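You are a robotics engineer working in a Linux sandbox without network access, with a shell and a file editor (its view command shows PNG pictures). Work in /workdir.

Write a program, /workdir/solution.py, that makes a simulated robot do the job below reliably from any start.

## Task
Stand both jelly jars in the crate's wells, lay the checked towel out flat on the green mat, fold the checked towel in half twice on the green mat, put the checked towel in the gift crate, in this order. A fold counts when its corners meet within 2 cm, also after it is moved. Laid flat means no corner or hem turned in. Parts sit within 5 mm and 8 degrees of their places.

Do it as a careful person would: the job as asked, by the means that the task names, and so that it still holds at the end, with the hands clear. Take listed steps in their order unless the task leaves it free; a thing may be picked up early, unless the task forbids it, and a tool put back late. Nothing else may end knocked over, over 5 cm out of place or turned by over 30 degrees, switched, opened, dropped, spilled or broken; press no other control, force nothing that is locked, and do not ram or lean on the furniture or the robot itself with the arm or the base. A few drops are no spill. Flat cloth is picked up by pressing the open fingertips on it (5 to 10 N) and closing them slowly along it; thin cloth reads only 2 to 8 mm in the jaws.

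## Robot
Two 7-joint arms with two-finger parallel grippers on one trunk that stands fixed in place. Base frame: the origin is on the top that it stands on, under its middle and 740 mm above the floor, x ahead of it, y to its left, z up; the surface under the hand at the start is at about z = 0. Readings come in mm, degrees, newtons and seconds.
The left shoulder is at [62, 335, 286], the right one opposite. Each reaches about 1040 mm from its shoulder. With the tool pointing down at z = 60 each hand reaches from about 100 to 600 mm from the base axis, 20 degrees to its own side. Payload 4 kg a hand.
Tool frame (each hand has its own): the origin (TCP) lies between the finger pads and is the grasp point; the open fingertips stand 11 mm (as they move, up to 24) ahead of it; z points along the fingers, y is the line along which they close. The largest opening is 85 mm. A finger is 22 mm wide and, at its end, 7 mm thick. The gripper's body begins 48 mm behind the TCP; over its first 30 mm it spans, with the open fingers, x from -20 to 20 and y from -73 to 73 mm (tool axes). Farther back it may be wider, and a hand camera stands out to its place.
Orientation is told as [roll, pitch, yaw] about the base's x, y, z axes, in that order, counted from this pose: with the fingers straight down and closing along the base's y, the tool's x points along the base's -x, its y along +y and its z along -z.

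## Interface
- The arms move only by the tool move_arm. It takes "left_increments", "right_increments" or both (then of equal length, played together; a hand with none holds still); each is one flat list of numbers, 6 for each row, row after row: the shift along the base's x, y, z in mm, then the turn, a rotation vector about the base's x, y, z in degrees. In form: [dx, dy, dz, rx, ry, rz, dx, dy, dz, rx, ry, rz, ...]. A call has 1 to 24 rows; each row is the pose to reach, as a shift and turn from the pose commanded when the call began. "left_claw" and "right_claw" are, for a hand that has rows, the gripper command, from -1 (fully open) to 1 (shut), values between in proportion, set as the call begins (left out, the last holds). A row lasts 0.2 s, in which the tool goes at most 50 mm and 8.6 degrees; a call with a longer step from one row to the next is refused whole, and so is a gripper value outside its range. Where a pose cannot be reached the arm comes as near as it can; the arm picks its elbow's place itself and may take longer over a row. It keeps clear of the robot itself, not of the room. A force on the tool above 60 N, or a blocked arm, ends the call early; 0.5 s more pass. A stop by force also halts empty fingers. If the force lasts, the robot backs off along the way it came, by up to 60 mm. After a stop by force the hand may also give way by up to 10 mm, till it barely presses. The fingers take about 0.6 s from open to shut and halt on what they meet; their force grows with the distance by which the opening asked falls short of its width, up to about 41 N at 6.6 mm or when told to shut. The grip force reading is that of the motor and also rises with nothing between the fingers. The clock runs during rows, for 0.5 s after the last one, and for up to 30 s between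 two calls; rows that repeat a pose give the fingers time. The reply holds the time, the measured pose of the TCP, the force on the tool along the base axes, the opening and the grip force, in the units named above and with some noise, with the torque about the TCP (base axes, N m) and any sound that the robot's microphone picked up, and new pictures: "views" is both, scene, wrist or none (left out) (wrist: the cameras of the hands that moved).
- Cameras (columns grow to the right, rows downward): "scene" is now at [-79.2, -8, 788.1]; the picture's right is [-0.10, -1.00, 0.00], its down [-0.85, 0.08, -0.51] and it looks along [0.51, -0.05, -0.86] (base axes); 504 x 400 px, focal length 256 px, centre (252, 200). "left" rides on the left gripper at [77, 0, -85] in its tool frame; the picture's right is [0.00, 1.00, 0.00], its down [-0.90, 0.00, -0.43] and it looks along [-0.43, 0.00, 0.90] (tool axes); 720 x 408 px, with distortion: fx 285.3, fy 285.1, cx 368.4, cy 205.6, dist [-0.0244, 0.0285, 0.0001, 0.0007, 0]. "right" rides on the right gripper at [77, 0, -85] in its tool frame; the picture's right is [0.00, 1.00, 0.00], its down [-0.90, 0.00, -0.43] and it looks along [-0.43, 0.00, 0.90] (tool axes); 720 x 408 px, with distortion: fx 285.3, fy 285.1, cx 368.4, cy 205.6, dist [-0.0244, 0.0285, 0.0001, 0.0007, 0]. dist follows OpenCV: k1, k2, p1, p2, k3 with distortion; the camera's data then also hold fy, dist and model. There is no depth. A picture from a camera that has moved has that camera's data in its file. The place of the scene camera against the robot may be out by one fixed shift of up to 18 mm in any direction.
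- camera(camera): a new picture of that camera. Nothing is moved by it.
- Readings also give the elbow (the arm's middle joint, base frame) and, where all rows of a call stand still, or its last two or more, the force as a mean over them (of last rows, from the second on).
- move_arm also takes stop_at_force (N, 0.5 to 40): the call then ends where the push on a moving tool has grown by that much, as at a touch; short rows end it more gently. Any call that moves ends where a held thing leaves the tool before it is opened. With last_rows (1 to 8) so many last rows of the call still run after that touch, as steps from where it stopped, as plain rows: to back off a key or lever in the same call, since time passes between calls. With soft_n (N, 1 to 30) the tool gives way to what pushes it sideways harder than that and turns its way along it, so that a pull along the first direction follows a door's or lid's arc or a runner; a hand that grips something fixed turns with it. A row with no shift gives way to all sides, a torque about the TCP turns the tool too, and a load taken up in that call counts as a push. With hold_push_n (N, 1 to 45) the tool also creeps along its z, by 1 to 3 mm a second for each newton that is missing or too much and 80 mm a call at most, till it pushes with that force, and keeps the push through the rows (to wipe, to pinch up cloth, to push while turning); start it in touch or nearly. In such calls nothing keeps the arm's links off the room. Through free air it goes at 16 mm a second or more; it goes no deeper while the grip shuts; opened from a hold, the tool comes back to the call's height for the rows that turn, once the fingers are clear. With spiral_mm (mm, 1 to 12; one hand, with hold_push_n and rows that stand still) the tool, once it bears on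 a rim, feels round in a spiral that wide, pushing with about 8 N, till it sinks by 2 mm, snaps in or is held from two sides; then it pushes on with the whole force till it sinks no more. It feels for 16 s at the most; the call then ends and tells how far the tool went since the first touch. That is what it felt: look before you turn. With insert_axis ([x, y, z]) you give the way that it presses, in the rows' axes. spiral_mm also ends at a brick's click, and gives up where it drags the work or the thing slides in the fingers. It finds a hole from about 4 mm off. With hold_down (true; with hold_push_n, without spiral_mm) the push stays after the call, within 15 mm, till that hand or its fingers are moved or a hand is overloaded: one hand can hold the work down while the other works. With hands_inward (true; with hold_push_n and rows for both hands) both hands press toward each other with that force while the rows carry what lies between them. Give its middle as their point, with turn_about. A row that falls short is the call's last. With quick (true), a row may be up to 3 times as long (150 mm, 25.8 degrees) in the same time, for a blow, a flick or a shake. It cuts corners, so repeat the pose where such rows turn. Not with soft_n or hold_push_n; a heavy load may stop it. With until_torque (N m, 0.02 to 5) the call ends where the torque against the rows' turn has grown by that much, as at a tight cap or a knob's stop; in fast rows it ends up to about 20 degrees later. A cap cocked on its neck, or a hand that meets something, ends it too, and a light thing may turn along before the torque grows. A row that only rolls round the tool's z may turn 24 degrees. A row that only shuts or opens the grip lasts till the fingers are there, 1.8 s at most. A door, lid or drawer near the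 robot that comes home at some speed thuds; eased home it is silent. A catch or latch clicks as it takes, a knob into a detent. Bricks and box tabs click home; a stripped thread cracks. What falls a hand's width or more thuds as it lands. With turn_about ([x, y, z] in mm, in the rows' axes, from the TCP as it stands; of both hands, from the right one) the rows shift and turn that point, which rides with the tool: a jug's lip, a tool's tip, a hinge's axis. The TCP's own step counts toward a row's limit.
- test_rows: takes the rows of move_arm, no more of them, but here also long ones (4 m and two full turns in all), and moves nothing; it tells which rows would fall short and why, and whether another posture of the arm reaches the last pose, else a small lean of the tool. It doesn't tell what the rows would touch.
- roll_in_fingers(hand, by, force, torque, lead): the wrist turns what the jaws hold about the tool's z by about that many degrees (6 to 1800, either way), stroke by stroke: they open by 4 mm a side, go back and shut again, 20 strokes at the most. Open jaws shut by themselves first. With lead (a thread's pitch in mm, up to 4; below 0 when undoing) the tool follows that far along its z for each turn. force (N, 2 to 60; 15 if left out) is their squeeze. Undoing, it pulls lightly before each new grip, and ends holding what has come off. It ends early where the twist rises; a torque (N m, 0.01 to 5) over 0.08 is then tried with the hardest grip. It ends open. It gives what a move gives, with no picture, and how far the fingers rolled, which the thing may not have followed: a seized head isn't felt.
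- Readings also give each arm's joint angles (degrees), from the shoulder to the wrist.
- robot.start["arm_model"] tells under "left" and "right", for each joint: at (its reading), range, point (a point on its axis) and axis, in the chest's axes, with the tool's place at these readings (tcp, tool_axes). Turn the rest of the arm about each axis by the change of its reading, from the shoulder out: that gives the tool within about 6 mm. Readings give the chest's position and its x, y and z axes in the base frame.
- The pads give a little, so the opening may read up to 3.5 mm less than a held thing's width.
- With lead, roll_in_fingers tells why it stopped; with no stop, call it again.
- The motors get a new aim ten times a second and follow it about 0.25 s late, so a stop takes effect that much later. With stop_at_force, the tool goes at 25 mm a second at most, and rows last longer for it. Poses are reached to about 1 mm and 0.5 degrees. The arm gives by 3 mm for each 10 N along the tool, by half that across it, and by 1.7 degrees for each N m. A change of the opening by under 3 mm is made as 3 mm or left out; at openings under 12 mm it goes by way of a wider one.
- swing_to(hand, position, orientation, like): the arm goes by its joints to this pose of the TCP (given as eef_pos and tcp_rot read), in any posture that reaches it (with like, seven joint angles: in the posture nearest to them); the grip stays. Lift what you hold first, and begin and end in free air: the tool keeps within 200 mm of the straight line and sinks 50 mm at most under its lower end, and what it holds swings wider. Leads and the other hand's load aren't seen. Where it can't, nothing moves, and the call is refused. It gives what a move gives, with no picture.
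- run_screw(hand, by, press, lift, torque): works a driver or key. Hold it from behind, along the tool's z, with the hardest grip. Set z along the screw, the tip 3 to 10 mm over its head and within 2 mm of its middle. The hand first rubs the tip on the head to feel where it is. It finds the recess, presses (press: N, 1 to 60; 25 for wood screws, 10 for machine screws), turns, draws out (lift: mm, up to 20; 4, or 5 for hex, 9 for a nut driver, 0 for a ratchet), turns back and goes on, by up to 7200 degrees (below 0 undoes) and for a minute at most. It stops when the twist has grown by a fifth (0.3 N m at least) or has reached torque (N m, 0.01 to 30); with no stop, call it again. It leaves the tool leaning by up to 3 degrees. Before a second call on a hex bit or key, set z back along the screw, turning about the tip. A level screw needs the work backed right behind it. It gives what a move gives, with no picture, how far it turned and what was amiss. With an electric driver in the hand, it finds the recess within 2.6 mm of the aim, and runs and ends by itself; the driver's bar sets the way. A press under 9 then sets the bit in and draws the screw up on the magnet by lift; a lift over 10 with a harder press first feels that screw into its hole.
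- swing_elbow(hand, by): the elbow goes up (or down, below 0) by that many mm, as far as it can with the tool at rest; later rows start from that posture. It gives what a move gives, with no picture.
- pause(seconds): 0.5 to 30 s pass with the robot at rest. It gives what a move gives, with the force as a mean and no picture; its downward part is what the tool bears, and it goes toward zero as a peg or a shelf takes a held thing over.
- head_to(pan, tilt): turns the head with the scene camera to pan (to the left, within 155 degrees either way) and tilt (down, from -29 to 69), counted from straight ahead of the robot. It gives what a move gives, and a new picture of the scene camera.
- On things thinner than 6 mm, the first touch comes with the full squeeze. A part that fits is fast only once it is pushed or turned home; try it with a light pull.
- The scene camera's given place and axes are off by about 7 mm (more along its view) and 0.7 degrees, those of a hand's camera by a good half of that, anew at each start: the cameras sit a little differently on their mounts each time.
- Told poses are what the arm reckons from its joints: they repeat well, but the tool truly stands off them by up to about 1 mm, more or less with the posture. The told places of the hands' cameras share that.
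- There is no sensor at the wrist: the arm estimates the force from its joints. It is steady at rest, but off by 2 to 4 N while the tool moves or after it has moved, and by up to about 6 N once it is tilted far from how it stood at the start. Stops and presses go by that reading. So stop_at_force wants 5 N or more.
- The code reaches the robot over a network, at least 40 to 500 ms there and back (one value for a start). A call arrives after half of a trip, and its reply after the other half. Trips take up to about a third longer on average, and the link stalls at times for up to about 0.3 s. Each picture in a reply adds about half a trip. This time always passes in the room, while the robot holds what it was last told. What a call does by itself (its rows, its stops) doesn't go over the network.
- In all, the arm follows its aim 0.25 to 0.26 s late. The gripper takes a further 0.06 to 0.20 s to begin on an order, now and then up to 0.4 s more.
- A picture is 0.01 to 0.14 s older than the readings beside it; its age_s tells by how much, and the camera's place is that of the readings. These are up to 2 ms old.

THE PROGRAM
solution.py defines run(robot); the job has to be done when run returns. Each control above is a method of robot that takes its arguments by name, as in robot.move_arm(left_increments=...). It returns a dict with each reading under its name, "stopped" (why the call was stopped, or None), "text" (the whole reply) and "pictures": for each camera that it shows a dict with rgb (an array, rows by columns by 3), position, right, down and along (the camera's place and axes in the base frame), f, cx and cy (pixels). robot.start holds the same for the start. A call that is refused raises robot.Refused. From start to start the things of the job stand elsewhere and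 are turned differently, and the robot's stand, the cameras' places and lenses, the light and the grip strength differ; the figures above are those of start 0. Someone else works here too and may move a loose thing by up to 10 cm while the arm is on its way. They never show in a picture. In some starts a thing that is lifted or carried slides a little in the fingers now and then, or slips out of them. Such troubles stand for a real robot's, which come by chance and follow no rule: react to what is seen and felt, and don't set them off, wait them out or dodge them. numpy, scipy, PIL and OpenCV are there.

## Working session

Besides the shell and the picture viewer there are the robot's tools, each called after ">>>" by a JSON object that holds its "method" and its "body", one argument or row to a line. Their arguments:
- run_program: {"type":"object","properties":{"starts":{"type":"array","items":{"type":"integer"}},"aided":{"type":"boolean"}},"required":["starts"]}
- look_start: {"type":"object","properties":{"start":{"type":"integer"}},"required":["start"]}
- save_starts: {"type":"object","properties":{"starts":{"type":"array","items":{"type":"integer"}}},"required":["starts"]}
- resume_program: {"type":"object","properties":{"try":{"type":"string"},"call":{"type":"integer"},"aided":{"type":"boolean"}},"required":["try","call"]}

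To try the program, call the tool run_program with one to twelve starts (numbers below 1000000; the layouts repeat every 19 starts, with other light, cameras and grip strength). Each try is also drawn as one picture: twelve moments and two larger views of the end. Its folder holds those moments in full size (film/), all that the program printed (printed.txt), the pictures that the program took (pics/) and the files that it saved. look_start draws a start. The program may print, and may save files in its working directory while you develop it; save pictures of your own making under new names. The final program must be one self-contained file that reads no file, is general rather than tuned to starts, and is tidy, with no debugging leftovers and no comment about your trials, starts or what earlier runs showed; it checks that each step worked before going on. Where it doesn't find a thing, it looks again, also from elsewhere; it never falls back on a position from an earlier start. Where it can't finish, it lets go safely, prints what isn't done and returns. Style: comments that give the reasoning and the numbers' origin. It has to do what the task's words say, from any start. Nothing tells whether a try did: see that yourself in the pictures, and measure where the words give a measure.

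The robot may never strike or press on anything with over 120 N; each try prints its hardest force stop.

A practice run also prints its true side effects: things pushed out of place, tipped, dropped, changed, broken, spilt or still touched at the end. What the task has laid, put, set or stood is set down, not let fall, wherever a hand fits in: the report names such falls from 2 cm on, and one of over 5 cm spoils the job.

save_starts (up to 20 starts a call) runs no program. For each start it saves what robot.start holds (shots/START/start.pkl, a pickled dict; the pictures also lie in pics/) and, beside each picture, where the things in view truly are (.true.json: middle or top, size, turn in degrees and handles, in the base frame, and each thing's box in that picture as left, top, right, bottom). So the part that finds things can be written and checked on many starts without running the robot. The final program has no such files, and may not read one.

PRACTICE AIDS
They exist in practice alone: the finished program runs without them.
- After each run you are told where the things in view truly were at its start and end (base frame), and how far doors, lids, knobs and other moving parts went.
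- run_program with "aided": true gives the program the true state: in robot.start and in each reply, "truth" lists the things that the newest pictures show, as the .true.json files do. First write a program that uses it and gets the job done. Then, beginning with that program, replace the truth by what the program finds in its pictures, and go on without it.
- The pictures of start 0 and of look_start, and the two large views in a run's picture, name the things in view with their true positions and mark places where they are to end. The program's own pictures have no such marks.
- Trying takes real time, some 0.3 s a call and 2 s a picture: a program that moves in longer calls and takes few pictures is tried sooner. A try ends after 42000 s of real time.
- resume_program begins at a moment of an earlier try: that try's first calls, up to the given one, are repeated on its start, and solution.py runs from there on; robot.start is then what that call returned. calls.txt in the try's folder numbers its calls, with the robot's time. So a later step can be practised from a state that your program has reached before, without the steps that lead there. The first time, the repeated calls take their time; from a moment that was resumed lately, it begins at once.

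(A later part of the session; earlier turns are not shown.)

>>> {"method": "run_program", "body": {
  "starts": [228,229,230,231,232,235,236,238,239,241,242,243],
  "aided": true
}}

```text
start 228: the program ran to its end; ended at 342 s after 140 calls; force stops 0; side effects: none; picture: runs/086_start228/film.png
truly, at the start (base frame, mm): cactus jelly jar middle [569.0, 264.0, 41.0], turned -40.0 degrees; cactus jelly jar middle [442.0, 357.0, 41.0], turned 64.0 degrees; checked towel middle [578.0, -309.0, 25.0], its own corners [[684.0, -408.0, 25.0], [593.0, -399.0, 1.0], [488.0, -209.0, 1.0], [617.0, -369.0, 46.0]], 19% lying open; green mat top [285.0, -220.0, 2.0], turned 90.0 degrees; gift crate top [269.0, 185.0, 5.0], turned 90.0 degrees; gift crate middle [303.0, 185.0, 20.0], turned 90.0 degrees
truly, at the end (base frame, mm): cactus jelly jar middle [439.0, 119.0, 46.0], turned -32.0 degrees; cactus jelly jar middle [439.0, 252.0, 46.0], turned 61.0 degrees; checked towel middle [382.0, -209.0, 6.0], its own corners [[438.0, -96.0, 5.0], [441.0, -106.0, 13.0], [445.0, -107.0, 3.0], [449.0, -112.0, 7.0]], 27% lying open; green mat top [285.0, -220.0, 2.0], turned 90.0 degrees; gift crate top [269.0, 185.0, 5.0], turned 90.0 degrees; gift crate middle [303.0, 185.0, 20.0], turned 90.0 degrees
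k0 v0 | 0.19 | 0.57 | 0.86 | 0.91 | 1.00 | 0.47 | 0.25[20,11,13,8] | Beginning the towel again: the arms cannot follow the fold | Not done: the towel is not folded in the crate | sim 342s wall 2104s

start 229: the program ran to its end; ended at 419 s after 155 calls; force stops 0; side effects: none; picture: runs/086_start229/film.png
truly, at the start (base frame, mm): cactus jelly jar middle [537.0, 324.0, 41.0], turned -132.0 degrees; cactus jelly jar middle [447.0, 370.0, 41.0], turned 177.0 degrees; checked towel middle [593.0, -257.0, 26.0], its own corners [[711.0, -332.0, 23.0], [637.0, -345.0, 1.0], [519.0, -190.0, 2.0], [674.0, -308.0, 37.0]], 19% lying open; green mat top [285.0, -220.0, 2.0], turned 90.0 degrees; gift crate top [269.0, 185.0, 5.0], turned 90.0 degrees; gift crate middle [303.0, 185.0, 20.0], turned 90.0 degrees
truly, at the end (base frame, mm): cactus jelly jar middle [439.0, 118.0, 46.0], turned -131.0 degrees; cactus jelly jar middle [441.0, 252.0, 46.0], turned 172.0 degrees; checked towel middle [378.0, -209.0, 6.0], its own corners [[443.0, -105.0, 3.0], [446.0, -107.0, 4.0], [441.0, -101.0, 4.0], [441.0, -105.0, 7.0]], 26% lying open; green mat top [285.0, -220.0, 2.0], turned 90.0 degrees; gift crate top [269.0, 185.0, 5.0], turned 90.0 degrees; gift crate middle [303.0, 185.0, 20.0], turned 90.0 degrees
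k1 v1 | 0.18 | 0.55 | 0.89 | 0.82 | 0.96 | 1.00 | 0.48 | 0.25[4,8,4,5] | Beginning the towel again: the arms cannot follow the fold | Not done: the towel is not folded in the crate | sim 418s wall 2502s

start 230: the program ran to its end; ended at 309 s after 117 calls; force stops 0; side effects: none; picture: runs/086_start230/film.png
truly, at the start (base frame, mm): cactus jelly jar middle [558.0, 366.0, 41.0], turned 148.0 degrees; cactus jelly jar middle [370.0, 410.0, 41.0], turned -112.0 degrees; checked towel middle [608.0, -293.0, 25.0], its own corners [[690.0, -415.0, 14.0], [601.0, -389.0, 12.0], [572.0, -209.0, 4.0], [649.0, -346.0, 46.0]], 19% lying open; green mat top [285.0, -220.0, 2.0], turned 90.0 degrees; gift crate top [269.0, 185.0, 5.0], turned 90.0 degrees; gift crate middle [303.0, 185.0, 20.0], turned 90.0 degrees
truly, at the end (base frame, mm): cactus jelly jar middle [437.0, 117.0, 46.0], turned 146.0 degrees; cactus jelly jar middle [439.0, 252.0, 46.0], turned -124.0 degrees; checked towel middle [381.0, -327.0, 3.0], its own corners [[447.0, -541.0, -9.0], [445.0, -539.0, -12.0], [443.0, -110.0, 3.0], [447.0, -111.0, 4.0]], 51% lying open; green mat top [285.0, -220.0, 2.0], turned 90.0 degrees; gift crate top [269.0, 185.0, 5.0], turned 90.0 degrees; gift crate middle [303.0, 185.0, 20.0], turned 90.0 degrees
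k2 v0 | 0.18 | 0.65 | 0.87 | 0.96 | 0.98 | 0.49 | Beginning the towel again: the fold is not even | Not done: the towel is not folded in the crate | sim 309s wall 1956s

start 231: the program ran to its end; ended at 395 s after 157 calls; force stops 0; side effects: none; picture: runs/086_start231/film.png
truly, at the start (base frame, mm): cactus jelly jar middle [414.0, 348.0, 41.0], turned -21.0 degrees; cactus jelly jar middle [305.0, 411.0, 41.0], turned -103.0 degrees; checked towel middle [564.0, -214.0, 24.0], its own corners [[678.0, -309.0, 15.0], [581.0, -306.0, 11.0], [468.0, -123.0, 3.0], [620.0, -260.0, 58.0]], 20% lying open; green mat top [285.0, -220.0, 2.0], turned 90.0 degrees; gift crate top [269.0, 185.0, 5.0], turned 90.0 degrees; gift crate middle [303.0, 185.0, 20.0], turned 90.0 degrees
truly, at the end (base frame, mm): cactus jelly jar middle [439.0, 119.0, 46.0], turned -23.0 degrees; cactus jelly jar middle [440.0, 252.0, 46.0], turned -120.0 degrees; checked towel middle [378.0, -207.0, 6.0], its own corners [[440.0, -96.0, 8.0], [440.0, -105.0, 12.0], [441.0, -104.0, 3.0], [446.0, -109.0, 3.0]], 26% lying open; green mat top [285.0, -220.0, 2.0], turned 90.0 degrees; gift crate top [269.0, 185.0, 5.0], turned 90.0 degrees; gift crate middle [303.0, 185.0, 20.0], turned 90.0 degrees
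k3 v1 | 0.20 | Trying the towel again: the towel slipped from the fingers | Letting go here: stopped in row 5 (left hand): the held thing left the tool; the commanded pose is now the mea | 0.20 | 0.65 | 0.83 | 0.95 | 0.99 | 0.50 | 0.25[15,9,10,7] | Beginning the towel again: the arms cannot follow the fold | Not done: the towel is not folded in the crate | sim 395s wall 2487s

start 232: the program ran to its end; ended at 473 s after 168 calls; force stops 0; side effects: none; picture: runs/086_start232/film.png
truly, at the start (base frame, mm): cactus jelly jar middle [558.0, 291.0, 41.0], turned 145.0 degrees; cactus jelly jar middle [402.0, 381.0, 41.0], turned -11.0 degrees; checked towel middle [635.0, -311.0, 22.0], its own corners [[725.0, -433.0, 18.0], [639.0, -435.0, 1.0], [592.0, -214.0, 1.0], [697.0, -307.0, 3.0]], 21% lying open; green mat top [285.0, -270.0, 2.0], turned 90.0 degrees; gift crate top [269.0, 135.0, 5.0], turned 90.0 degrees; gift crate middle [303.0, 135.0, 20.0], turned 90.0 degrees
truly, at the end (base frame, mm): cactus jelly jar middle [439.0, 68.0, 46.0], turned 149.0 degrees; cactus jelly jar middle [439.0, 203.0, 46.0], turned -19.0 degrees; checked towel middle [379.0, -257.0, 6.0], its own corners [[447.0, -159.0, 5.0], [444.0, -159.0, 3.0], [439.0, -148.0, 11.0], [443.0, -149.0, 9.0]], 26% lying open; green mat top [285.0, -270.0, 2.0], turned 90.0 degrees; gift crate top [269.0, 135.0, 5.0], turned 90.0 degrees; gift crate middle [303.0, 135.0, 20.0], turned 90.0 degrees
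k4 v0 | 0.20 | 0.45 | 0.53 | 0.81 | 0.85 | 0.96 | 0.99 | 0.49 | 0.25[11,14,4,5] | Beginning the towel again: the arms cannot follow the fold | Not done: the towel is not folded in the crate | sim 473s wall 2830s

start 235: the program ran to its end; ended at 423 s after 150 calls; force stops 0; side effects: none; picture: runs/086_start235/film.png
truly, at the start (base frame, mm): cactus jelly jar middle [473.0, 343.0, 41.0], turned 130.0 degrees; cactus jelly jar middle [281.0, 343.0, 41.0], turned -121.0 degrees; checked towel middle [612.0, -312.0, 19.0], its own corners [[735.0, -411.0, 16.0], [636.0, -414.0, 5.0], [522.0, -248.0, 1.0], [665.0, -242.0, 24.0]], 22% lying open; green mat top [285.0, -270.0, 2.0], turned 90.0 degrees; gift crate top [269.0, 135.0, 5.0], turned 90.0 degrees; gift crate middle [303.0, 135.0, 20.0], turned 90.0 degrees
truly, at the end (base frame, mm): cactus jelly jar middle [440.0, 69.0, 46.0], turned 129.0 degrees; cactus jelly jar middle [441.0, 202.0, 46.0], turned -124.0 degrees; checked towel middle [378.0, -258.0, 6.0], its own corners [[443.0, -148.0, 3.0], [438.0, -157.0, 17.0], [444.0, -157.0, 3.0], [445.0, -162.0, 4.0]], 26% lying open; green mat top [285.0, -270.0, 2.0], turned 90.0 degrees; gift crate top [269.0, 135.0, 5.0], turned 90.0 degrees; gift crate middle [303.0, 135.0, 20.0], turned 90.0 degrees
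k7 v1 | Trying a jar again: stopped in row 3 (left hand): the held thing left the tool; the commanded pose is now the  | 0.23 | 0.59 | 0.70 | 0.93 | 0.98 | 0.48 | 0.25[14,15,17,5] | Beginning the towel again: the arms cannot follow the fold | Not done: the towel is not folded in the crate | sim 423s wall 2471s

start 236: the program ran to its end; ended at 375 s after 141 calls; force stops 0; side effects: none; picture: runs/086_start236/film.png
truly, at the start (base frame, mm): cactus jelly jar middle [602.0, 107.0, 41.0], turned -107.0 degrees; cactus jelly jar middle [385.0, 293.0, 41.0], turned -155.0 degrees; checked towel middle [609.0, -328.0, 17.0], its own corners [[696.0, -443.0, 1.0], [609.0, -446.0, 1.0], [575.0, -245.0, 1.0], [663.0, -223.0, 1.0]], 29% lying open; green mat top [285.0, -320.0, 2.0], turned 90.0 degrees; gift crate top [269.0, 85.0, 5.0], turned 90.0 degrees; gift crate middle [303.0, 85.0, 20.0], turned 90.0 degrees
truly, at the end (base frame, mm): cactus jelly jar middle [440.0, 18.0, 46.0], turned -83.0 degrees; cactus jelly jar middle [440.0, 153.0, 46.0], turned -169.0 degrees; checked towel middle [379.0, -304.0, 6.0], its own corners [[440.0, -195.0, 7.0], [441.0, -198.0, 11.0], [444.0, -206.0, 3.0], [448.0, -206.0, 5.0]], 26% lying open; green mat top [285.0, -320.0, 2.0], turned 90.0 degrees; gift crate top [269.0, 85.0, 5.0], turned 90.0 degrees; gift crate middle [303.0, 85.0, 20.0], turned 90.0 degrees
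k8 v0 | 0.28 | 0.70 | 0.77 | 0.91 | 0.99 | 0.48 | 0.25[14,12,5,4] | Beginning the towel again: the arms cannot follow the fold | Not done: the towel is not folded in the crate | sim 375s wall 2215s

start 238: the program ran to its end; ended at 329 s after 116 calls; force stops 0; side effects: none; picture: runs/086_start238/film.png
truly, at the start (base frame, mm): cactus jelly jar middle [503.0, 331.0, 41.0], turned -52.0 degrees; cactus jelly jar middle [343.0, 267.0, 41.0], turned 154.0 degrees; checked towel middle [579.0, -367.0, 21.0], its own corners [[683.0, -474.0, 15.0], [629.0, -474.0, 19.0], [496.0, -275.0, 1.0], [633.0, -389.0, 48.0]], 23% lying open; green mat top [285.0, -320.0, 2.0], turned 90.0 degrees; gift crate top [269.0, 85.0, 5.0], turned 90.0 degrees; gift crate middle [303.0, 85.0, 20.0], turned 90.0 degrees
truly, at the end (base frame, mm): cactus jelly jar middle [440.0, 152.0, 46.0], turned -52.0 degrees; cactus jelly jar middle [439.0, 18.0, 46.0], turned 168.0 degrees; checked towel middle [371.0, -427.0, 5.0], its own corners [[442.0, -206.0, 3.0], [444.0, -223.0, 5.0], [409.0, -648.0, -12.0], [426.0, -636.0, -8.0]], 50% lying open; green mat top [285.0, -320.0, 2.0], turned 90.0 degrees; gift crate top [269.0, 85.0, 5.0], turned 90.0 degrees; gift crate middle [303.0, 85.0, 20.0], turned 90.0 degrees
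k10 v0 | 0.21 | 0.59 | 0.90 | 0.96 | 0.99 | 0.47 | Beginning the towel again: the fold is not even | Not done: the towel is not folded in the crate | sim 329s wall 2052s

start 239: the program ran to its end; ended at 465 s after 181 calls; force stops 0; side effects: none; picture: runs/086_start239/film.png
truly, at the start (base frame, mm): cactus jelly jar middle [503.0, 233.0, 41.0], turned 82.0 degrees; cactus jelly jar middle [267.0, 314.0, 41.0], turned -141.0 degrees; checked towel middle [531.0, -277.0, 20.0], its own corners [[663.0, -339.0, 12.0], [572.0, -373.0, 1.0], [395.0, -270.0, 3.0], [617.0, -300.0, 25.0]], 23% lying open; green mat top [235.0, -270.0, 2.0], turned 90.0 degrees; gift crate top [219.0, 135.0, 5.0], turned 90.0 degrees; gift crate middle [253.0, 135.0, 20.0], turned 90.0 degrees
truly, at the end (base frame, mm): cactus jelly jar middle [389.0, 68.0, 46.0], turned 96.0 degrees; cactus jelly jar middle [390.0, 202.0, 46.0], turned -136.0 degrees; checked towel middle [328.0, -257.0, 6.0], its own corners [[393.0, -155.0, 3.0], [394.0, -159.0, 4.0], [392.0, -149.0, 5.0], [391.0, -154.0, 8.0]], 26% lying open; green mat top [235.0, -270.0, 2.0], turned 90.0 degrees; gift crate top [219.0, 135.0, 5.0], turned 90.0 degrees; gift crate middle [253.0, 135.0, 20.0], turned 90.0 degrees
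k11 v1 | 0.23 | 0.52 | 0.53 | 0.60 | 0.93 | 0.86 | Trying the towel again: stopped in row 2 (right hand): the held thing left the tool; the commanded pose is now | 0.98 | 0.48 | 0.24[5,10,4,6] | Beginning the towel again: the arms cannot follow the fold | Not done: the towel is not folded in the crate | sim 465s wall 2828s

start 241: the program ran to its end; ended at 675 s after 257 calls; force stops 0; side effects: none; picture: runs/086_start241/film.png
truly, at the start (base frame, mm): cactus jelly jar middle [398.0, 402.0, 41.0], turned 110.0 degrees; cactus jelly jar middle [280.0, 395.0, 41.0], turned 137.0 degrees; checked towel middle [547.0, -245.0, 26.0], its own corners [[677.0, -310.0, 22.0], [586.0, -331.0, 1.0], [494.0, -194.0, 70.0], [634.0, -262.0, 36.0]], 19% lying open; green mat top [285.0, -220.0, 2.0], turned 90.0 degrees; gift crate top [269.0, 185.0, 5.0], turned 90.0 degrees; gift crate middle [303.0, 185.0, 20.0], turned 90.0 degrees
truly, at the end (base frame, mm): cactus jelly jar middle [439.0, 118.0, 46.0], turned 101.0 degrees; cactus jelly jar middle [439.0, 252.0, 46.0], turned 124.0 degrees; checked towel middle [373.0, -214.0, 8.0], its own corners [[445.0, -109.0, 3.0], [449.0, -125.0, 3.0], [410.0, -98.0, 4.0], [437.0, -128.0, 12.0]], 27% lying open; green mat top [285.0, -220.0, 2.0], turned 90.0 degrees; gift crate top [269.0, 185.0, 5.0], turned 90.0 degrees; gift crate middle [303.0, 185.0, 20.0], turned 90.0 degrees
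k13 v1 | 0.19 | 0.44 | 0.67 | 0.76 | 0.94 | Trying the towel again: the towel slipped from the fingers | 0.43 | 0.53 | 0.78 | 0.85 | 0.85 | 0.90 | 0.99 | 0.48 | 0.25[22,47,16,41] | Beginning the towel again: the arms cannot follow the fold | Not done: the towel is not folded in the crate | sim 675s wall 4475s

start 242: the program ran to its end; ended at 361 s after 135 calls; force stops 0; side effects: none; picture: runs/086_start242/film.png
truly, at the start (base frame, mm): cactus jelly jar middle [352.0, 363.0, 41.0], turned 134.0 degrees; cactus jelly jar middle [241.0, 369.0, 41.0], turned 99.0 degrees; checked towel middle [567.0, -307.0, 21.0], its own corners [[688.0, -391.0, 6.0], [610.0, -407.0, 1.0], [472.0, -226.0, 1.0], [613.0, -372.0, 38.0]], 21% lying open; green mat top [235.0, -270.0, 2.0], turned 90.0 degrees; gift crate top [219.0, 135.0, 5.0], turned 90.0 degrees; gift crate middle [253.0, 135.0, 20.0], turned 90.0 degrees
truly, at the end (base frame, mm): cactus jelly jar middle [388.0, 69.0, 46.0], turned 128.0 degrees; cactus jelly jar middle [388.0, 202.0, 46.0], turned 87.0 degrees; checked towel middle [327.0, -257.0, 6.0], its own corners [[391.0, -146.0, 5.0], [390.0, -151.0, 11.0], [387.0, -158.0, 3.0], [394.0, -160.0, 3.0]], 26% lying open; green mat top [235.0, -270.0, 2.0], turned 90.0 degrees; gift crate top [219.0, 135.0, 5.0], turned 90.0 degrees; gift crate middle [253.0, 135.0, 20.0], turned 90.0 degrees
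k14 v0 | 0.21 | 0.47 | 0.86 | 0.93 | 1.00 | 0.49 | 0.25[14,11,8,7] | Beginning the towel again: the arms cannot follow the fold | Not done: the towel is not folded in the crate | sim 361s wall 2160s

start 243: the program ran to its end; ended at 418 s after 156 calls; force stops 0; side effects: none; picture: runs/086_start243/film.png
truly, at the start (base frame, mm): cactus jelly jar middle [379.0, 381.0, 41.0], turned -154.0 degrees; cactus jelly jar middle [271.0, 374.0, 41.0], turned -66.0 degrees; checked towel middle [562.0, -203.0, 24.0], its own corners [[684.0, -287.0, 26.0], [595.0, -287.0, 11.0], [426.0, -150.0, 3.0], [649.0, -240.0, 39.0]], 21% lying open; green mat top [285.0, -220.0, 2.0], turned 90.0 degrees; gift crate top [269.0, 185.0, 5.0], turned 90.0 degrees; gift crate middle [303.0, 185.0, 20.0], turned 90.0 degrees
truly, at the end (base frame, mm): cactus jelly jar middle [439.0, 119.0, 46.0], turned -159.0 degrees; cactus jelly jar middle [440.0, 253.0, 46.0], turned -79.0 degrees; checked towel middle [380.0, -207.0, 6.0], its own corners [[442.0, -99.0, 10.0], [444.0, -101.0, 8.0], [448.0, -107.0, 4.0], [445.0, -104.0, 3.0]], 26% lying open; green mat top [285.0, -220.0, 2.0], turned 90.0 degrees; gift crate top [269.0, 185.0, 5.0], turned 90.0 degrees; gift crate middle [303.0, 185.0, 20.0], turned 90.0 degrees
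k15 v1 | 0.21 | 0.58 | 0.73 | 0.97 | 0.93 | 0.99 | 0.49 | 0.25[9,8,3,4] | Beginning the towel again: the arms cannot follow the fold | Not done: the towel is not folded in the crate | sim 418s wall 2502s
```

```bash
cd /workdir; for r in runs/086_*; do echo $r; grep -E "^[0-9]+ test" $r/log.txt | tail -1; done; tail -22 runs/086_start243/log.txt | cut -c1-250
```

```text
runs/086_start228
138 test right hand would fall short: row 20, 21, 22, 23, 24 (row 20: the arm would meet the other arm; short by 66.0 mm and 2.0 degrees; no clear posture reaches the last pose from here; it does with the tool turned by [10.0, 11.0, -3.0] degrees about the base axes)
runs/086_start229
153 test right hand would fall short: row 18, 19, 20, 21, 22 (row 18: the arm would meet the other arm; short by 67.0 mm and 2.0 degrees; no clear posture reaches the last pose from here; it does with the tool turned by [10.0, 11.0, -3.0] degrees about the base axes)
runs/086_start230
113 test every row is in reach
runs/086_start231
155 test right hand would fall short: row 18, 19, 20, 21, 22 (row 18: the arm would meet the other arm; short by 65.0 mm and 2.0 degrees; no clear posture reaches the last pose from here; it does with the tool turned by [10.0, 11.0, -3.0] degrees about the base axes)
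runs/086_start232
166 test right hand would fall short: row 20, 21, 22, 23, 24 (row 20: the arm would meet the other arm; short by 66.0 mm and 2.0 degrees; no clear posture reaches the last pose from here; it does with the tool turned by [10.0, 11.0, -3.0] degrees about the base axes)
runs/086_start235
148 test right hand would fall short: row 18, 19, 20, 21, 22 (row 18: the arm would meet the other arm; short by 66.0 mm and 2.0 degrees; no clear posture reaches the last pose from here; it does with the tool turned by [10.0, 11.0, -3.0] degrees about the base axes)
runs/086_start236
139 test right hand would fall short: row 20, 21, 22, 23, 24 (row 20: the arm would meet the other arm; short by 66.0 mm and 2.0 degrees; no clear posture reaches the last pose from here; it does with the tool turned by [10.0, 11.0, -3.0] degrees about the base axes)
runs/086_start238
112 test every row is in reach
runs/086_start239
179 test right hand would fall short: row 18, 19, 20, 21, 22 (row 18: the arm would meet the other arm; short by 18.0 mm and 1.0 degrees; no clear posture reaches the last pose from here; it does with the tool turned by [10.0, 11.0, -3.0] degrees about the base axes)
runs/086_start241
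255 test right hand would fall short: row 18, 19, 20, 21, 22 (row 18: the arm would meet the other arm; short by 66.0 mm and 2.0 degrees; no clear posture reaches the last pose from here; it does with the tool turned by [10.0, 11.0, -3.0] degrees about the base axes)
runs/086_start242
133 test right hand would fall short: row 20, 21, 22, 23, 24 (row 20: the arm would meet the other arm; short by 5.0 mm and 0.0 degrees; no clear posture reaches the last pose from here; it does with the tool turned by [10.0, 11.0, -3.0] degrees about the base axes)
runs/086_start243
154 test right hand would fall short: row 18, 19, 20, 21, 22 (row 18: the arm would meet the other arm; short by 68.0 mm and 2.0 degrees; no clear posture reaches the last pose from here; it does with the tool turned by [10.0, 11.0, -3.0] degrees about the base axes)
NOTE scooped 2.3
144 fold_across t 386.4   r:[ 376.  -230.5  151.7 -179.8   -0.3   16. ] F[0.6, 0.4, 1.4] w2.3  q[  6  22 -32  28 -54]
       open 0.26 top 169.0 own [[442, -218, 166], [442, -203, 150], [447, -107, 5], [445, -104, 3]] d03 199 d12 174 d01 22 d23 4 dmax 199
145 fold_across t 389.5   r:[ 374.4 -121.4   14.5 -179.6    0.1   37.8] F[2.2, 0.0, 3.3] w2.3  q[ 39  56 -22  38 -80]
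       open 0.25 top 31.0 own [[439, -100, 19], [442, -101, 13], [448, -107, 4], [445, -104, 3]] d03 18 d12 12 d01 7 d23 4 dmax 19
146 fold_across t 391.0 {'right_claw': 0.44}  r:[ 374.9 -129.4   22.7 -180.3   -0.    37.7] F[1.9, 1.1, 3.2] w23.7  q[ 38  55 -22  38 -81]
147 fold_across t 392.3   r:[ 374.4 -101.3   21.3 -179.7   -0.3   38.3] F[2.7, 0.1, 5.1] w23.7  q[ 41  57 -22  37 -80]
       open 0.26 top 20.0 own [[442, -99, 10], [444, -101, 8], [448, -107, 4], [445, -104, 3]] d03 9 d12 8 d01 3 d23 4 dmax 12
148 fold_across t 394.6   r:[ 374.6 -101.4  139.8 -179.5   -0.1   38. ] F[3.4, 2.2, 3.9] w23.7  q[ 39  45 -24  33 -73]
149 test every row is in reach
150 look.try_move t 398.6 {'right_claw': -1.0, 'left_claw': -1.0}  l:[420.2 200.2 259.5  89.8  -0.   -0.1] F[-0.8, 1.9, 0.3] w85.1  q[  1  13 -22   5  64] r:[ 262.3 -217.4  212.1 -180.1  -19.9    0.1] F[-0.9, -0.5, 0.7] w85.1  q[ 20 -18 -21   9 -46]
151 park.swing t 406.1 {'hand': 'right', 'position': [420.0, -379.2314329992197, 283.0], 'orientation': [0.0, 0.0, -89.99999999999999], 'like': [-45, 25, -50, 90, 22, 75, 55]} 
TOWEL 151 area 0.25 open 0.26 top 20.0 own [[442, -99, 10], [444, -101, 8], [448, -107, 4], [445, -104, 3]] d03 9 d12 8 d01 3 d23 4 dmax 12
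NOTE quad [[307.0, -319.0], [458.0, -318.0], [445.0, -98.0], [299.0, -98.0]] sides [151.2 220.3 146.  221.3] lacking [2.1 2.1 3.  3.8] area 0.995
NOTE tops [ 443.7 -100. ]
152 look.try_move t 410.4 {'left_claw': -1.0, 'right_claw': -1.0}  l:[400.5 246.7 298.5 179.9 -12.    0. ] F[0.3, -1.0, -1.1] w85.1  q[  3  -2 -12   3 -17] r:[ 419.9 -379.3  259.5  -90.    -0.1    0.1] F[-0.8, 1.2, 1.4] w85.1  q[-59  21 -69  21  74]
153 park.swing t 415.3 {'hand': 'left', 'position': [420.0, 200.7685670007803, 283.0], 'orientation': [0.0, 0.0, 89.99999999999999], 'like': [-10, 25, -45, 90, 18, 75, 55]} 
154 test right hand would fall short: row 18, 19, 20, 21, 22 (row 18: the arm would meet the other arm; short by 68.0 mm and 2.0 degrees; no clear posture reaches the last pose from here; it does with the tool turned by [10.0, 11.0, -3.0] degrees abo
PRINT Beginning the towel again: the arms cannot follow the fold
155 let_go.try_move t 416.5   l:[419.7 200.6 260.1  90.   -0.1   0.1] F[0.1, 0.5, -0.4] w85.1  q[-16  17 -46  12  56] r:[ 419.9 -379.3  259.5  -90.    -0.1    0.1] F[-0.8, 1.1, 1.3] w85.1  q[-59  21 -69  21  74]
PRINT Not done: the towel is not folded in the crate
156 let_go.try_move t 417.5   l:[419.7 200.6 260.1  90.   -0.1   0.1] F[0.1, 0.5, -0.4] w85.1  q[-16  17 -46  12  56] r:[ 419.9 -379.3  259.5  -90.    -0.1    0.1] F[-0.8, 1.1, 1.3] w85.1  q[-59  21 -69  21  74]
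```

```bash
cd /workdir; python3 dev/folds.py $(ls runs | grep ^086) | cut -c1-150; grep -H -E "NOTE (scooped|overhang|felt|tops)" runs/086_*/log.txt | sed 's/runs.086_//; s/.log.txt:NOTE//' | cut -c1-140
```

```text
086_start228
  flat [[-116,-206,14],[174,-210,8],[173,222,4],[-121,216,3]]
  108 fold_lengthw w2.8/3.1      [[-90,-207,14],[154,-209,9],[150,223,5],[-89,226,3]] r245 l240 max500
  109 fold_lengthw w2.8/3.1      [[218,-251,20],[236,-257,21],[239,172,18],[232,180,17]] r19 l11 max438
  110 fold_lengthw w2.8/3.1      [[181,-252,3],[183,-253,10],[181,178,7],[179,183,3]] r7 l7 max437
  112 fold_lengthw w2.8/3.1      [[161,-316,-12],[163,-323,-4],[163,109,7],[161,114,3]] r11 l7 max438
  114 release w36.0/36.0         [[160,-316,-12],[162,-322,-4],[163,109,7],[161,114,3]] r10 l7 max437
  look                           [[160,-316,-12],[162,-322,-4],[163,109,7],[161,114,3]] r10 l7 max437
  121 scoop w66.0                [[160,-316,-12],[162,-322,-4],[163,109,7],[161,114,3]] r10 l7 max437
  122 scoop w66.0                [[155,-320,-5],[160,-323,4],[163,109,7],[161,114,3]] r11 l7 max438
  127 scoop w3.1                 [[156,-321,-5],[160,-324,2],[164,109,7],[161,114,3]] r9 l7 max439
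  128 fold_across w2.8           [[157,-15,157],[138,32,154],[164,108,7],[161,113,3]] r52 l7 max201
  129 fold_across w2.8           [[155,112,20],[154,124,10],[165,108,7],[162,113,3]] r16 l7 max20
  131 fold_across w23.6          [[157,114,13],[154,124,5],[165,108,7],[161,113,3]] r13 l8 max20
  look                           [[157,114,13],[154,124,5],[165,108,7],[161,113,3]] r13 l8 max20
086_start229
  flat [[-120,-207,3],[175,-205,3],[172,228,6],[-121,223,3]]
  123 fold_lengthw w2.4/2.4      [[-94,-210,3],[154,-207,3],[151,227,6],[-98,225,3]] r249 l250 max502
  124 fold_lengthw w2.4/2.4      [[237,-256,17],[240,-256,20],[224,177,15],[215,178,15]] r4 l9 max436
  125 fold_lengthw w2.4/2.4      [[175,-256,3],[176,-255,5],[183,178,7],[181,180,3]] r2 l5 max437
  127 fold_lengthw w2.4/2.4      [[159,-318,-6],[162,-319,0],[160,114,7],[158,116,3]] r7 l5 max436
  129 release w36.4/36.4         [[159,-318,-6],[162,-318,-4],[160,114,7],[158,116,3]] r4 l5 max435
  look                           [[159,-318,-6],[162,-318,-4],[160,114,7],[158,116,3]] r4 l5 max435
  136 scoop w66.5                [[159,-318,-6],[162,-318,-4],[160,114,7],[158,116,3]] r4 l5 max435
  137 scoop w66.5                [[158,-320,1],[160,-319,4],[160,114,7],[158,116,3]] r4 l5 max437
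  142 scoop w2.7                 [[157,-321,6],[160,-321,8],[160,112,7],[158,115,3]] r4 l5 max437
  143 fold_across w2.4           [[140,13,156],[139,30,150],[160,112,7],[158,115,3]] r18 l5 max185
  144 fold_across w2.4           [[151,113,16],[156,118,16],[160,113,8],[158,115,4]] r7 l5 max14
  146 fold_across w23.6          [[156,115,7],[156,119,4],[161,113,4],[158,115,3]] r5 l4 max8
  look                           [[156,115,7],[156,119,4],[161,113,4],[158,115,3]] r5 l4 max8
086_start230
  flat [[-119,-207,4],[177,-209,3],[169,224,4],[-122,215,3]]
  106 fold_lengthw w3.0/3.0      [[-93,-212,4],[156,-210,3],[150,223,4],[-98,220,3]] r250 l249 max501
  107 fold_lengthw w3.0/3.0      [[231,-255,16],[237,-257,17],[229,177,16],[225,177,17]] r6 l4 max435
  108 fold_lengthw w3.0/3.0      [[180,-256,3],[182,-256,5],[183,177,4],[179,178,3]] r3 l4 max435
  110 fold_lengthw w3.0/3.0      [[161,-318,-12],[163,-321,-9],[163,109,4],[159,110,3]] r5 l4 max432
  112 release w35.9/35.5         [[161,-318,-12],[163,-320,-9],[163,109,4],[159,110,3]] r4 l4 max431
  look                           [[161,-318,-12],[163,-320,-9],[163,109,4],[159,110,3]] r4 l4 max431
086_start231
  flat [[-120,-201,9],[173,-209,4],[170,224,3],[-121,221,5]]
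  125 fold_lengthw w2.8/2.4      [[-95,-205,9],[151,-210,5],[149,223,3],[-98,225,7]] r247 l248 max503
  126 fold_lengthw w2.8/2.4      [[233,-251,18],[249,-256,20],[224,169,18],[222,179,17]] r17 l10 max437
  127 fold_lengthw w2.8/2.4      [[179,-253,3],[182,-255,5],[182,176,3],[178,183,3]] r4 l8 max439
  129 fold_lengthw w2.8/2.4      [[160,-312,-12],[164,-319,-4],[161,111,3],[157,118,3]] r11 l8 max438
  131 release w35.6/36.4         [[158,-314,-13],[162,-320,-5],[160,111,3],[157,117,3]] r11 l7 max438
  look                           [[158,-314,-13],[162,-320,-5],[160,111,3],[157,117,3]] r11 l7 max438
  138 scoop w66.4                [[158,-314,-13],[162,-320,-5],[160,111,3],[157,117,3]] r11 l7 max438
  139 scoop w66.4                [[156,-318,-5],[161,-321,4],[160,111,3],[157,117,3]] r11 l7 max439
  144 scoop w2.8                 [[156,-319,-4],[160,-321,5],[160,110,3],[157,117,3]] r10 l8 max439
  145 fold_across w2.4           [[149,11,149],[146,29,157],[160,110,3],[157,117,3]] r20 l8 max181
  146 fold_across w2.4           [[152,113,18],[155,123,16],[161,111,3],[157,117,3]] r11 l7 max19
  148 fold_across w23.6          [[156,115,12],[156,124,8],[162,111,3],[157,116,3]] r10 l7 max15
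  look                           [[156,115,12],[156,124,8],[162,111,3],[157,116,3]] r10 l7 max15
086_start232
  flat [[-121,-210,3],[171,-208,3],[171,223,3],[-122,217,3]]
  136 fold_lengthw w2.7/2.3      [[-95,-213,3],[150,-210,3],[150,224,3],[-101,218,3]] r246 l252 max501
  137 fold_lengthw w2.7/2.3      [[217,-256,17],[227,-253,15],[219,180,15],[218,174,17]] r11 l6 max436
  138 fold_lengthw w2.7/2.3      [[179,-257,3],[182,-253,4],[182,179,10],[178,178,7]] r5 l5 max436
  140 fold_lengthw w2.7/2.3      [[159,-322,-7],[162,-319,-5],[162,111,9],[159,111,7]] r5 l4 max433
  142 release w35.7/36.5         [[158,-321,-9],[162,-319,-5],[162,111,9],[159,111,7]] r6 l4 max432
  look                           [[158,-321,-9],[162,-319,-5],[162,111,9],[159,111,7]] r6 l4 max432
  149 scoop w66.5                [[158,-321,-9],[162,-319,-5],[162,111,9],[159,111,7]] r6 l4 max432
  150 scoop w66.5                [[158,-324,6],[162,-321,6],[162,111,9],[159,111,7]] r5 l4 max435
  155 scoop w3.0                 [[158,-324,3],[161,-322,4],[162,111,9],[159,111,7]] r4 l4 max435
  156 fold_across w2.7           [[153,-1,167],[150,24,153],[162,111,9],[159,111,7]] r29 l4 max195
  157 fold_across w2.7           [[152,106,38],[158,114,22],[163,111,8],[160,111,6]] r19 l4 max33
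  159 fold_across w23.6          [[155,122,11],[159,121,9],[163,111,5],[160,111,3]] r5 l4 max15
  look                           [[155,122,11],[159,121,9],[163,111,5],[160,111,3]] r5 l4 max15
086_start235
  flat [[-116,-200,15],[176,-207,4],[167,223,4],[-124,218,3]]
  118 fold_lengthw w2.3/2.3      [[-89,-206,15],[155,-209,4],[146,222,4],[-99,225,3]] r244 l245 max503
  119 fold_lengthw w2.3/2.3      [[206,-253,21],[232,-258,16],[231,168,19],[228,176,14]] r27 l10 max434
  120 fold_lengthw w2.3/2.3      [[178,-256,3],[183,-257,5],[181,173,5],[181,178,3]] r5 l5 max435
  122 fold_lengthw w2.3/2.3      [[155,-312,-13],[164,-318,-8],[158,110,5],[159,115,3]] r12 l5 max433
  124 release w36.4/36.4         [[154,-313,-13],[163,-319,-8],[158,108,5],[159,114,3]] r12 l6 max433
  look                           [[154,-313,-13],[163,-319,-8],[158,108,5],[159,114,3]] r12 l6 max433
  131 scoop w66.3                [[154,-313,-13],[163,-319,-8],[158,108,5],[159,114,3]] r12 l6 max433
  132 scoop w66.3                [[150,-319,-7],[160,-322,0],[158,108,5],[159,114,3]] r13 l6 max436
  137 scoop w2.9                 [[151,-320,-7],[162,-323,1],[158,107,5],[159,113,3]] r14 l6 max436
  138 fold_across w2.3           [[154,-14,155],[160,9,157],[158,108,5],[159,113,3]] r24 l5 max198
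  139 fold_across w2.3           [[151,110,23],[159,120,15],[160,108,7],[160,113,3]] r15 l6 max22
  141 fold_across w23.7          [[154,113,17],[159,122,3],[161,108,4],[160,113,3]] r17 l5 max17
  look                           [[154,113,17],[159,122,3],[161,108,4],[160,113,3]] r17 l5 max17
086_start236
  flat [[-118,-204,9],[175,-202,3],[173,228,5],[-121,221,6]]
  109 fold_lengthw w2.6/2.6      [[-92,-207,9],[155,-205,3],[152,229,4],[-98,224,6]] r247 l250 max501
  110 fold_lengthw w2.6/2.6      [[230,-252,15],[240,-251,16],[238,178,15],[233,179,16]] r10 l5 max432
  111 fold_lengthw w2.6/2.6      [[179,-254,3],[181,-251,4],[184,181,4],[180,180,3]] r4 l4 max436
  113 fold_lengthw w2.6/2.6      [[158,-313,-11],[161,-314,-6],[162,115,4],[158,115,3]] r6 l4 max430
  115 release w36.5/36.5         [[158,-313,-11],[162,-314,-6],[162,114,4],[158,115,3]] r6 l4 max430
  look                           [[158,-313,-11],[162,-314,-6],[162,114,4],[158,115,3]] r6 l4 max430
  122 scoop w66.6                [[158,-313,-11],[162,-314,-6],[162,114,4],[158,115,3]] r6 l4 max430
  123 scoop w66.6                [[157,-318,-2],[160,-317,1],[162,114,4],[158,115,3]] r4 l4 max434
  128 scoop w2.6                 [[157,-319,-2],[160,-317,0],[162,114,4],[158,115,3]] r4 l4 max435
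  129 fold_across w2.6           [[133,-51,158],[148,-33,160],[162,114,4],[158,115,3]] r24 l4 max229
  130 fold_across w2.6           [[155,115,25],[153,124,14],[163,114,5],[159,114,3]] r14 l4 max22
  132 fold_across w24.3          [[156,122,11],[155,125,7],[163,114,5],[159,114,3]] r5 l4 max14
  look                           [[156,122,11],[155,125,7],[163,114,5],[159,114,3]] r5 l4 max14
086_start238
  flat [[-117,-206,4],[179,-207,3],[172,219,5],[-122,221,4]]
  105 fold_lengthw w2.3/2.3      [[-93,-207,4],[110,-212,3],[149,215,6],[-98,225,4]] r204 l248 max488
  106 fold_lengthw w2.3/2.3      [[203,-250,18],[223,-266,74],[225,159,18],[216,178,17]] r62 l21 max449
  107 fold_lengthw w2.3/2.9      [[168,-254,3],[138,-264,4],[182,161,5],[179,179,3]] r32 l18 max446
  109 fold_lengthw w2.3/2.3      [[140,-315,-7],[124,-327,-11],[160,97,5],[158,114,3]] r20 l17 max444
  111 release w36.4/36.4         [[142,-315,-8],[125,-327,-12],[160,97,5],[158,114,3]] r21 l17 max443
  look                           [[142,-315,-8],[125,-327,-12],[160,97,5],[158,114,3]] r21 l17 max443
086_start239
  flat [[-111,-205,6],[180,-209,3],[182,222,4],[-109,220,3]]
  149 fold_lengthw w2.4/2.4      [[-90,-206,6],[158,-211,3],[162,223,4],[-84,227,3]] r249 l247 max502
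  150 fold_lengthw w2.4/2.4      [[226,-255,18],[232,-257,21],[236,177,16],[232,177,16]] r7 l4 max435
  151 fold_lengthw w2.4/2.4      [[175,-257,3],[181,-255,4],[181,177,10],[181,179,6]] r6 l4 max437
  153 fold_lengthw w2.4/2.4      [[160,-317,-9],[165,-316,-7],[159,112,10],[159,116,6]] r5 l6 max434
  155 release w36.4/36.4         [[159,-318,-10],[163,-318,-7],[159,111,10],[159,115,6]] r5 l6 max434
  look                           [[159,-318,-10],[163,-318,-7],[159,111,10],[159,115,6]] r5 l6 max434
  162 scoop w66.4                [[159,-318,-10],[163,-318,-7],[159,111,10],[159,115,6]] r5 l6 max434
  163 scoop w66.4                [[157,-321,1],[162,-321,4],[159,111,10],[159,115,6]] r6 l6 max437
  168 scoop w2.8                 [[158,-322,3],[163,-321,6],[159,110,10],[159,114,6]] r6 l6 max437
  169 fold_across w2.4           [[146,13,153],[146,27,150],[159,110,10],[159,114,6]] r14 l6 max179
  170 fold_across w2.4           [[155,112,19],[158,119,15],[160,110,7],[159,114,5]] r9 l5 max15
  172 fold_across w23.6          [[157,115,8],[158,120,5],[160,110,4],[159,114,3]] r6 l4 max10
  look                           [[157,115,8],[158,120,5],[160,110,4],[159,114,3]] r6 l4 max10
086_start241
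  flat [[-119,-205,14],[170,-210,6],[170,216,3],[-124,221,8]]
  225 fold_lengthw w2.9/2.3      [[-95,-209,14],[115,-217,3],[151,212,3],[-100,222,9]] r211 l252 max490
  226 fold_lengthw w2.9/2.3      [[211,-252,20],[228,-266,75],[222,157,20],[214,179,15]] r59 l24 max450
  227 fold_lengthw w2.9/3.2      [[169,-258,3],[140,-266,6],[182,162,6],[180,177,3]] r30 l15 max446
  229 fold_lengthw w2.9/2.3      [[143,-313,-15],[123,-331,-9],[163,97,4],[160,113,3]] r28 l16 max447
  231 release w36.0/36.4         [[145,-311,-16],[126,-331,-9],[163,97,4],[160,112,3]] r28 l15 max445
  look                           [[145,-311,-16],[126,-331,-9],[163,97,4],[160,112,3]] r28 l15 max445
  238 scoop w66.4                [[145,-311,-16],[126,-331,-9],[163,97,4],[160,112,3]] r28 l15 max445
  239 scoop w66.4                [[142,-318,-10],[125,-332,12],[163,97,4],[160,112,3]] r31 l15 max446
  244 scoop w3.2                 [[141,-319,-9],[127,-329,22],[163,97,4],[160,112,3]] r35 l15 max444
  245 fold_across w2.3           [[155,-22,155],[130,7,163],[163,97,4],[160,112,3]] r40 l15 max203
  246 fold_across w2.3           [[155,80,33],[112,116,12],[164,96,3],[160,112,3]] r60 l16 max60
  248 fold_across w23.7          [[153,93,12],[125,123,4],[164,96,3],[160,112,3]] r42 l16 max47
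  look                           [[152,93,12],[125,123,4],[164,96,3],[160,112,3]] r41 l16 max47
086_start242
  flat [[-105,-208,13],[187,-208,3],[180,225,4],[-110,216,5]]
  103 fold_lengthw w2.6/2.6      [[-79,-212,14],[166,-210,3],[159,224,4],[-87,219,6]] r246 l247 max499
  104 fold_lengthw w2.6/2.6      [[228,-256,20],[244,-256,22],[232,177,17],[224,177,20]] r16 l9 max434
  105 fold_lengthw w2.6/2.6      [[183,-255,3],[182,-254,5],[181,179,7],[174,180,3]] r2 l8 max436
  107 fold_lengthw w2.6/2.6      [[161,-315,-12],[162,-318,-6],[159,112,7],[152,114,3]] r7 l8 max433
  109 release w36.5/36.5         [[161,-315,-12],[162,-318,-7],[159,112,7],[152,114,3]] r6 l8 max433
  look                           [[161,-315,-12],[162,-318,-7],[159,112,7],[152,114,3]] r6 l8 max433
  116 scoop w65.9                [[161,-315,-12],[162,-318,-7],[159,112,7],[152,114,3]] r6 l8 max433
  117 scoop w65.9                [[158,-320,-3],[161,-320,5],[159,112,7],[152,114,3]] r9 l8 max435
  122 scoop w3.2                 [[158,-321,-3],[160,-321,8],[159,111,7],[152,113,3]] r11 l8 max435
  123 fold_across w2.9           [[156,-2,162],[156,10,162],[159,110,7],[152,112,3]] r13 l8 max196
  124 fold_across w2.9           [[152,117,18],[155,122,16],[159,110,6],[152,112,3]] r6 l8 max17
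  126 fold_across w23.7          [[155,119,11],[156,124,5],[159,110,3],[152,112,3]] r8 l7 max14
  look                           [[155,119,11],[156,124,5],[159,110,3],[152,112,3]] r8 l7 max14
086_start243
  flat [[-117,-202,3],[175,-205,3],[175,228,3],[-121,223,3]]
  124 fold_lengthw w2.3/2.3      [[-94,-209,3],[155,-206,3],[154,229,3],[-97,226,3]] r250 l252 max505
  125 fold_lengthw w2.3/2.3      [[201,-256,20],[205,-251,19],[216,178,16],[212,177,15]] r6 l4 max435
  126 fold_lengthw w2.3/2.3      [[178,-256,7],[182,-252,8],[182,179,4],[179,180,3]] r6 l3 max437
  128 fold_lengthw w2.3/2.3      [[161,-322,-4],[165,-318,-2],[161,113,4],[159,115,3]] r6 l3 max438
  130 release w36.3/36.3         [[160,-319,-11],[164,-318,-3],[161,113,5],[159,115,3]] r9 l3 max435
  look                           [[160,-319,-11],[164,-318,-3],[161,113,5],[159,115,3]] r9 l3 max435
  137 scoop w66.5                [[160,-319,-11],[164,-318,-3],[161,113,5],[159,115,3]] r9 l3 max435
  138 scoop w66.5                [[159,-323,5],[163,-319,4],[161,113,5],[159,115,3]] r6 l3 max439
  143 scoop w2.3                 [[159,-323,4],[163,-319,4],[161,113,5],[159,115,3]] r6 l3 max439
  144 fold_across w2.3           [[156,1,166],[156,16,150],[161,112,5],[159,115,3]] r22 l4 max199
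  145 fold_across w2.3           [[153,119,19],[156,118,13],[162,112,4],[159,115,3]] r7 l4 max19
  147 fold_across w23.7          [[156,120,10],[158,118,8],[162,112,4],[159,115,3]] r3 l4 max12
  look                           [[156,120,10],[158,118,8],[162,112,4],[159,115,3]] r3 l4 max12
start228 felt edge -298.98589762820416 0.041174009245882756
start228 overhang 23.707059730390014 25.87831151027723 rim [ 374.7 -518.8] end [ 373.8 -108.7]
start228 scooped 3.1
start228 tops [ 443.  -105.9]
start229 felt edge -298.9228729584959 0.24689503950897357
start229 overhang 23.31606388171638 24.011718204699264 rim [ 375.  -519.5] end [ 372.1 -107.5]
start229 scooped 2.7
start229 tops [ 441.3 -106.3]
start230 felt edge -295.7684523312066 -3.2541215859702417
start231 felt edge -298.41575082411987 -0.08341264644615143
start231 overhang 22.14209573195214 21.796895613372612 rim [ 373.7 -519.3] end [ 371.7 -105.1]
start231 scooped 2.8
start231 tops [ 439.3 -104.3]
start232 felt edge -298.4526702963941 -0.83020458222856
start232 overhang 22.174560082084984 23.313829771401515 rim [ 373.9 -569.3] end [ 373.  -156.6]
start232 scooped 3.0
start232 tops [ 439.7 -151. ]
start235 felt edge -298.6394296231135 -0.20947801516424708
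start235 overhang 21.536528134919962 24.92778324738407 rim [ 372.  -569.1] end [ 371.4 -158. ]
start235 scooped 2.9
start235 tops [ 438.7 -155.3]
start236 felt edge -299.04819111463286 -0.1285855603242871
start236 overhang 20.820869554983968 21.59023233907459 rim [ 375.3 -619.3] end [ 373.6 -204.9]
start236 scooped 2.6
start236 tops [ 441.9 -197.5]
start238 felt edge -299.0472635654268 -0.01920151453862213
start239 felt edge -298.75096806950756 -0.2547626176325919
start239 overhang 22.125488280319406 23.016163683776995 rim [ 322.5 -569. ] end [ 320.5 -156. ]
start239 scooped 2.8
start239 tops [ 390.5 -155.2]
start241 felt edge -297.54165036700107 -0.34167661021573664
start241 overhang 30.395905018267296 25.381207601123606 rim [ 360.7 -519.1] end [ 372.9 -108.6]
start241 scooped 3.2
start241 tops [ 440.5 -119.9]
start242 felt edge -298.48849618356513 -0.8282633657662191
start242 overhang 21.070730720688637 22.739530207062728 rim [ 325.  -569.5] end [ 321.  -156.3]
start242 scooped 3.2
start242 tops [ 390.5 -152.3]
start243 felt edge -299.19656872658805 -0.7013714994328031
start243 overhang 19.96451118285289 22.09095532568199 rim [ 376.4 -519.1] end [ 374.7 -105.2]
start243 scooped 2.3
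start243 tops [ 443.7 -100. ]
```

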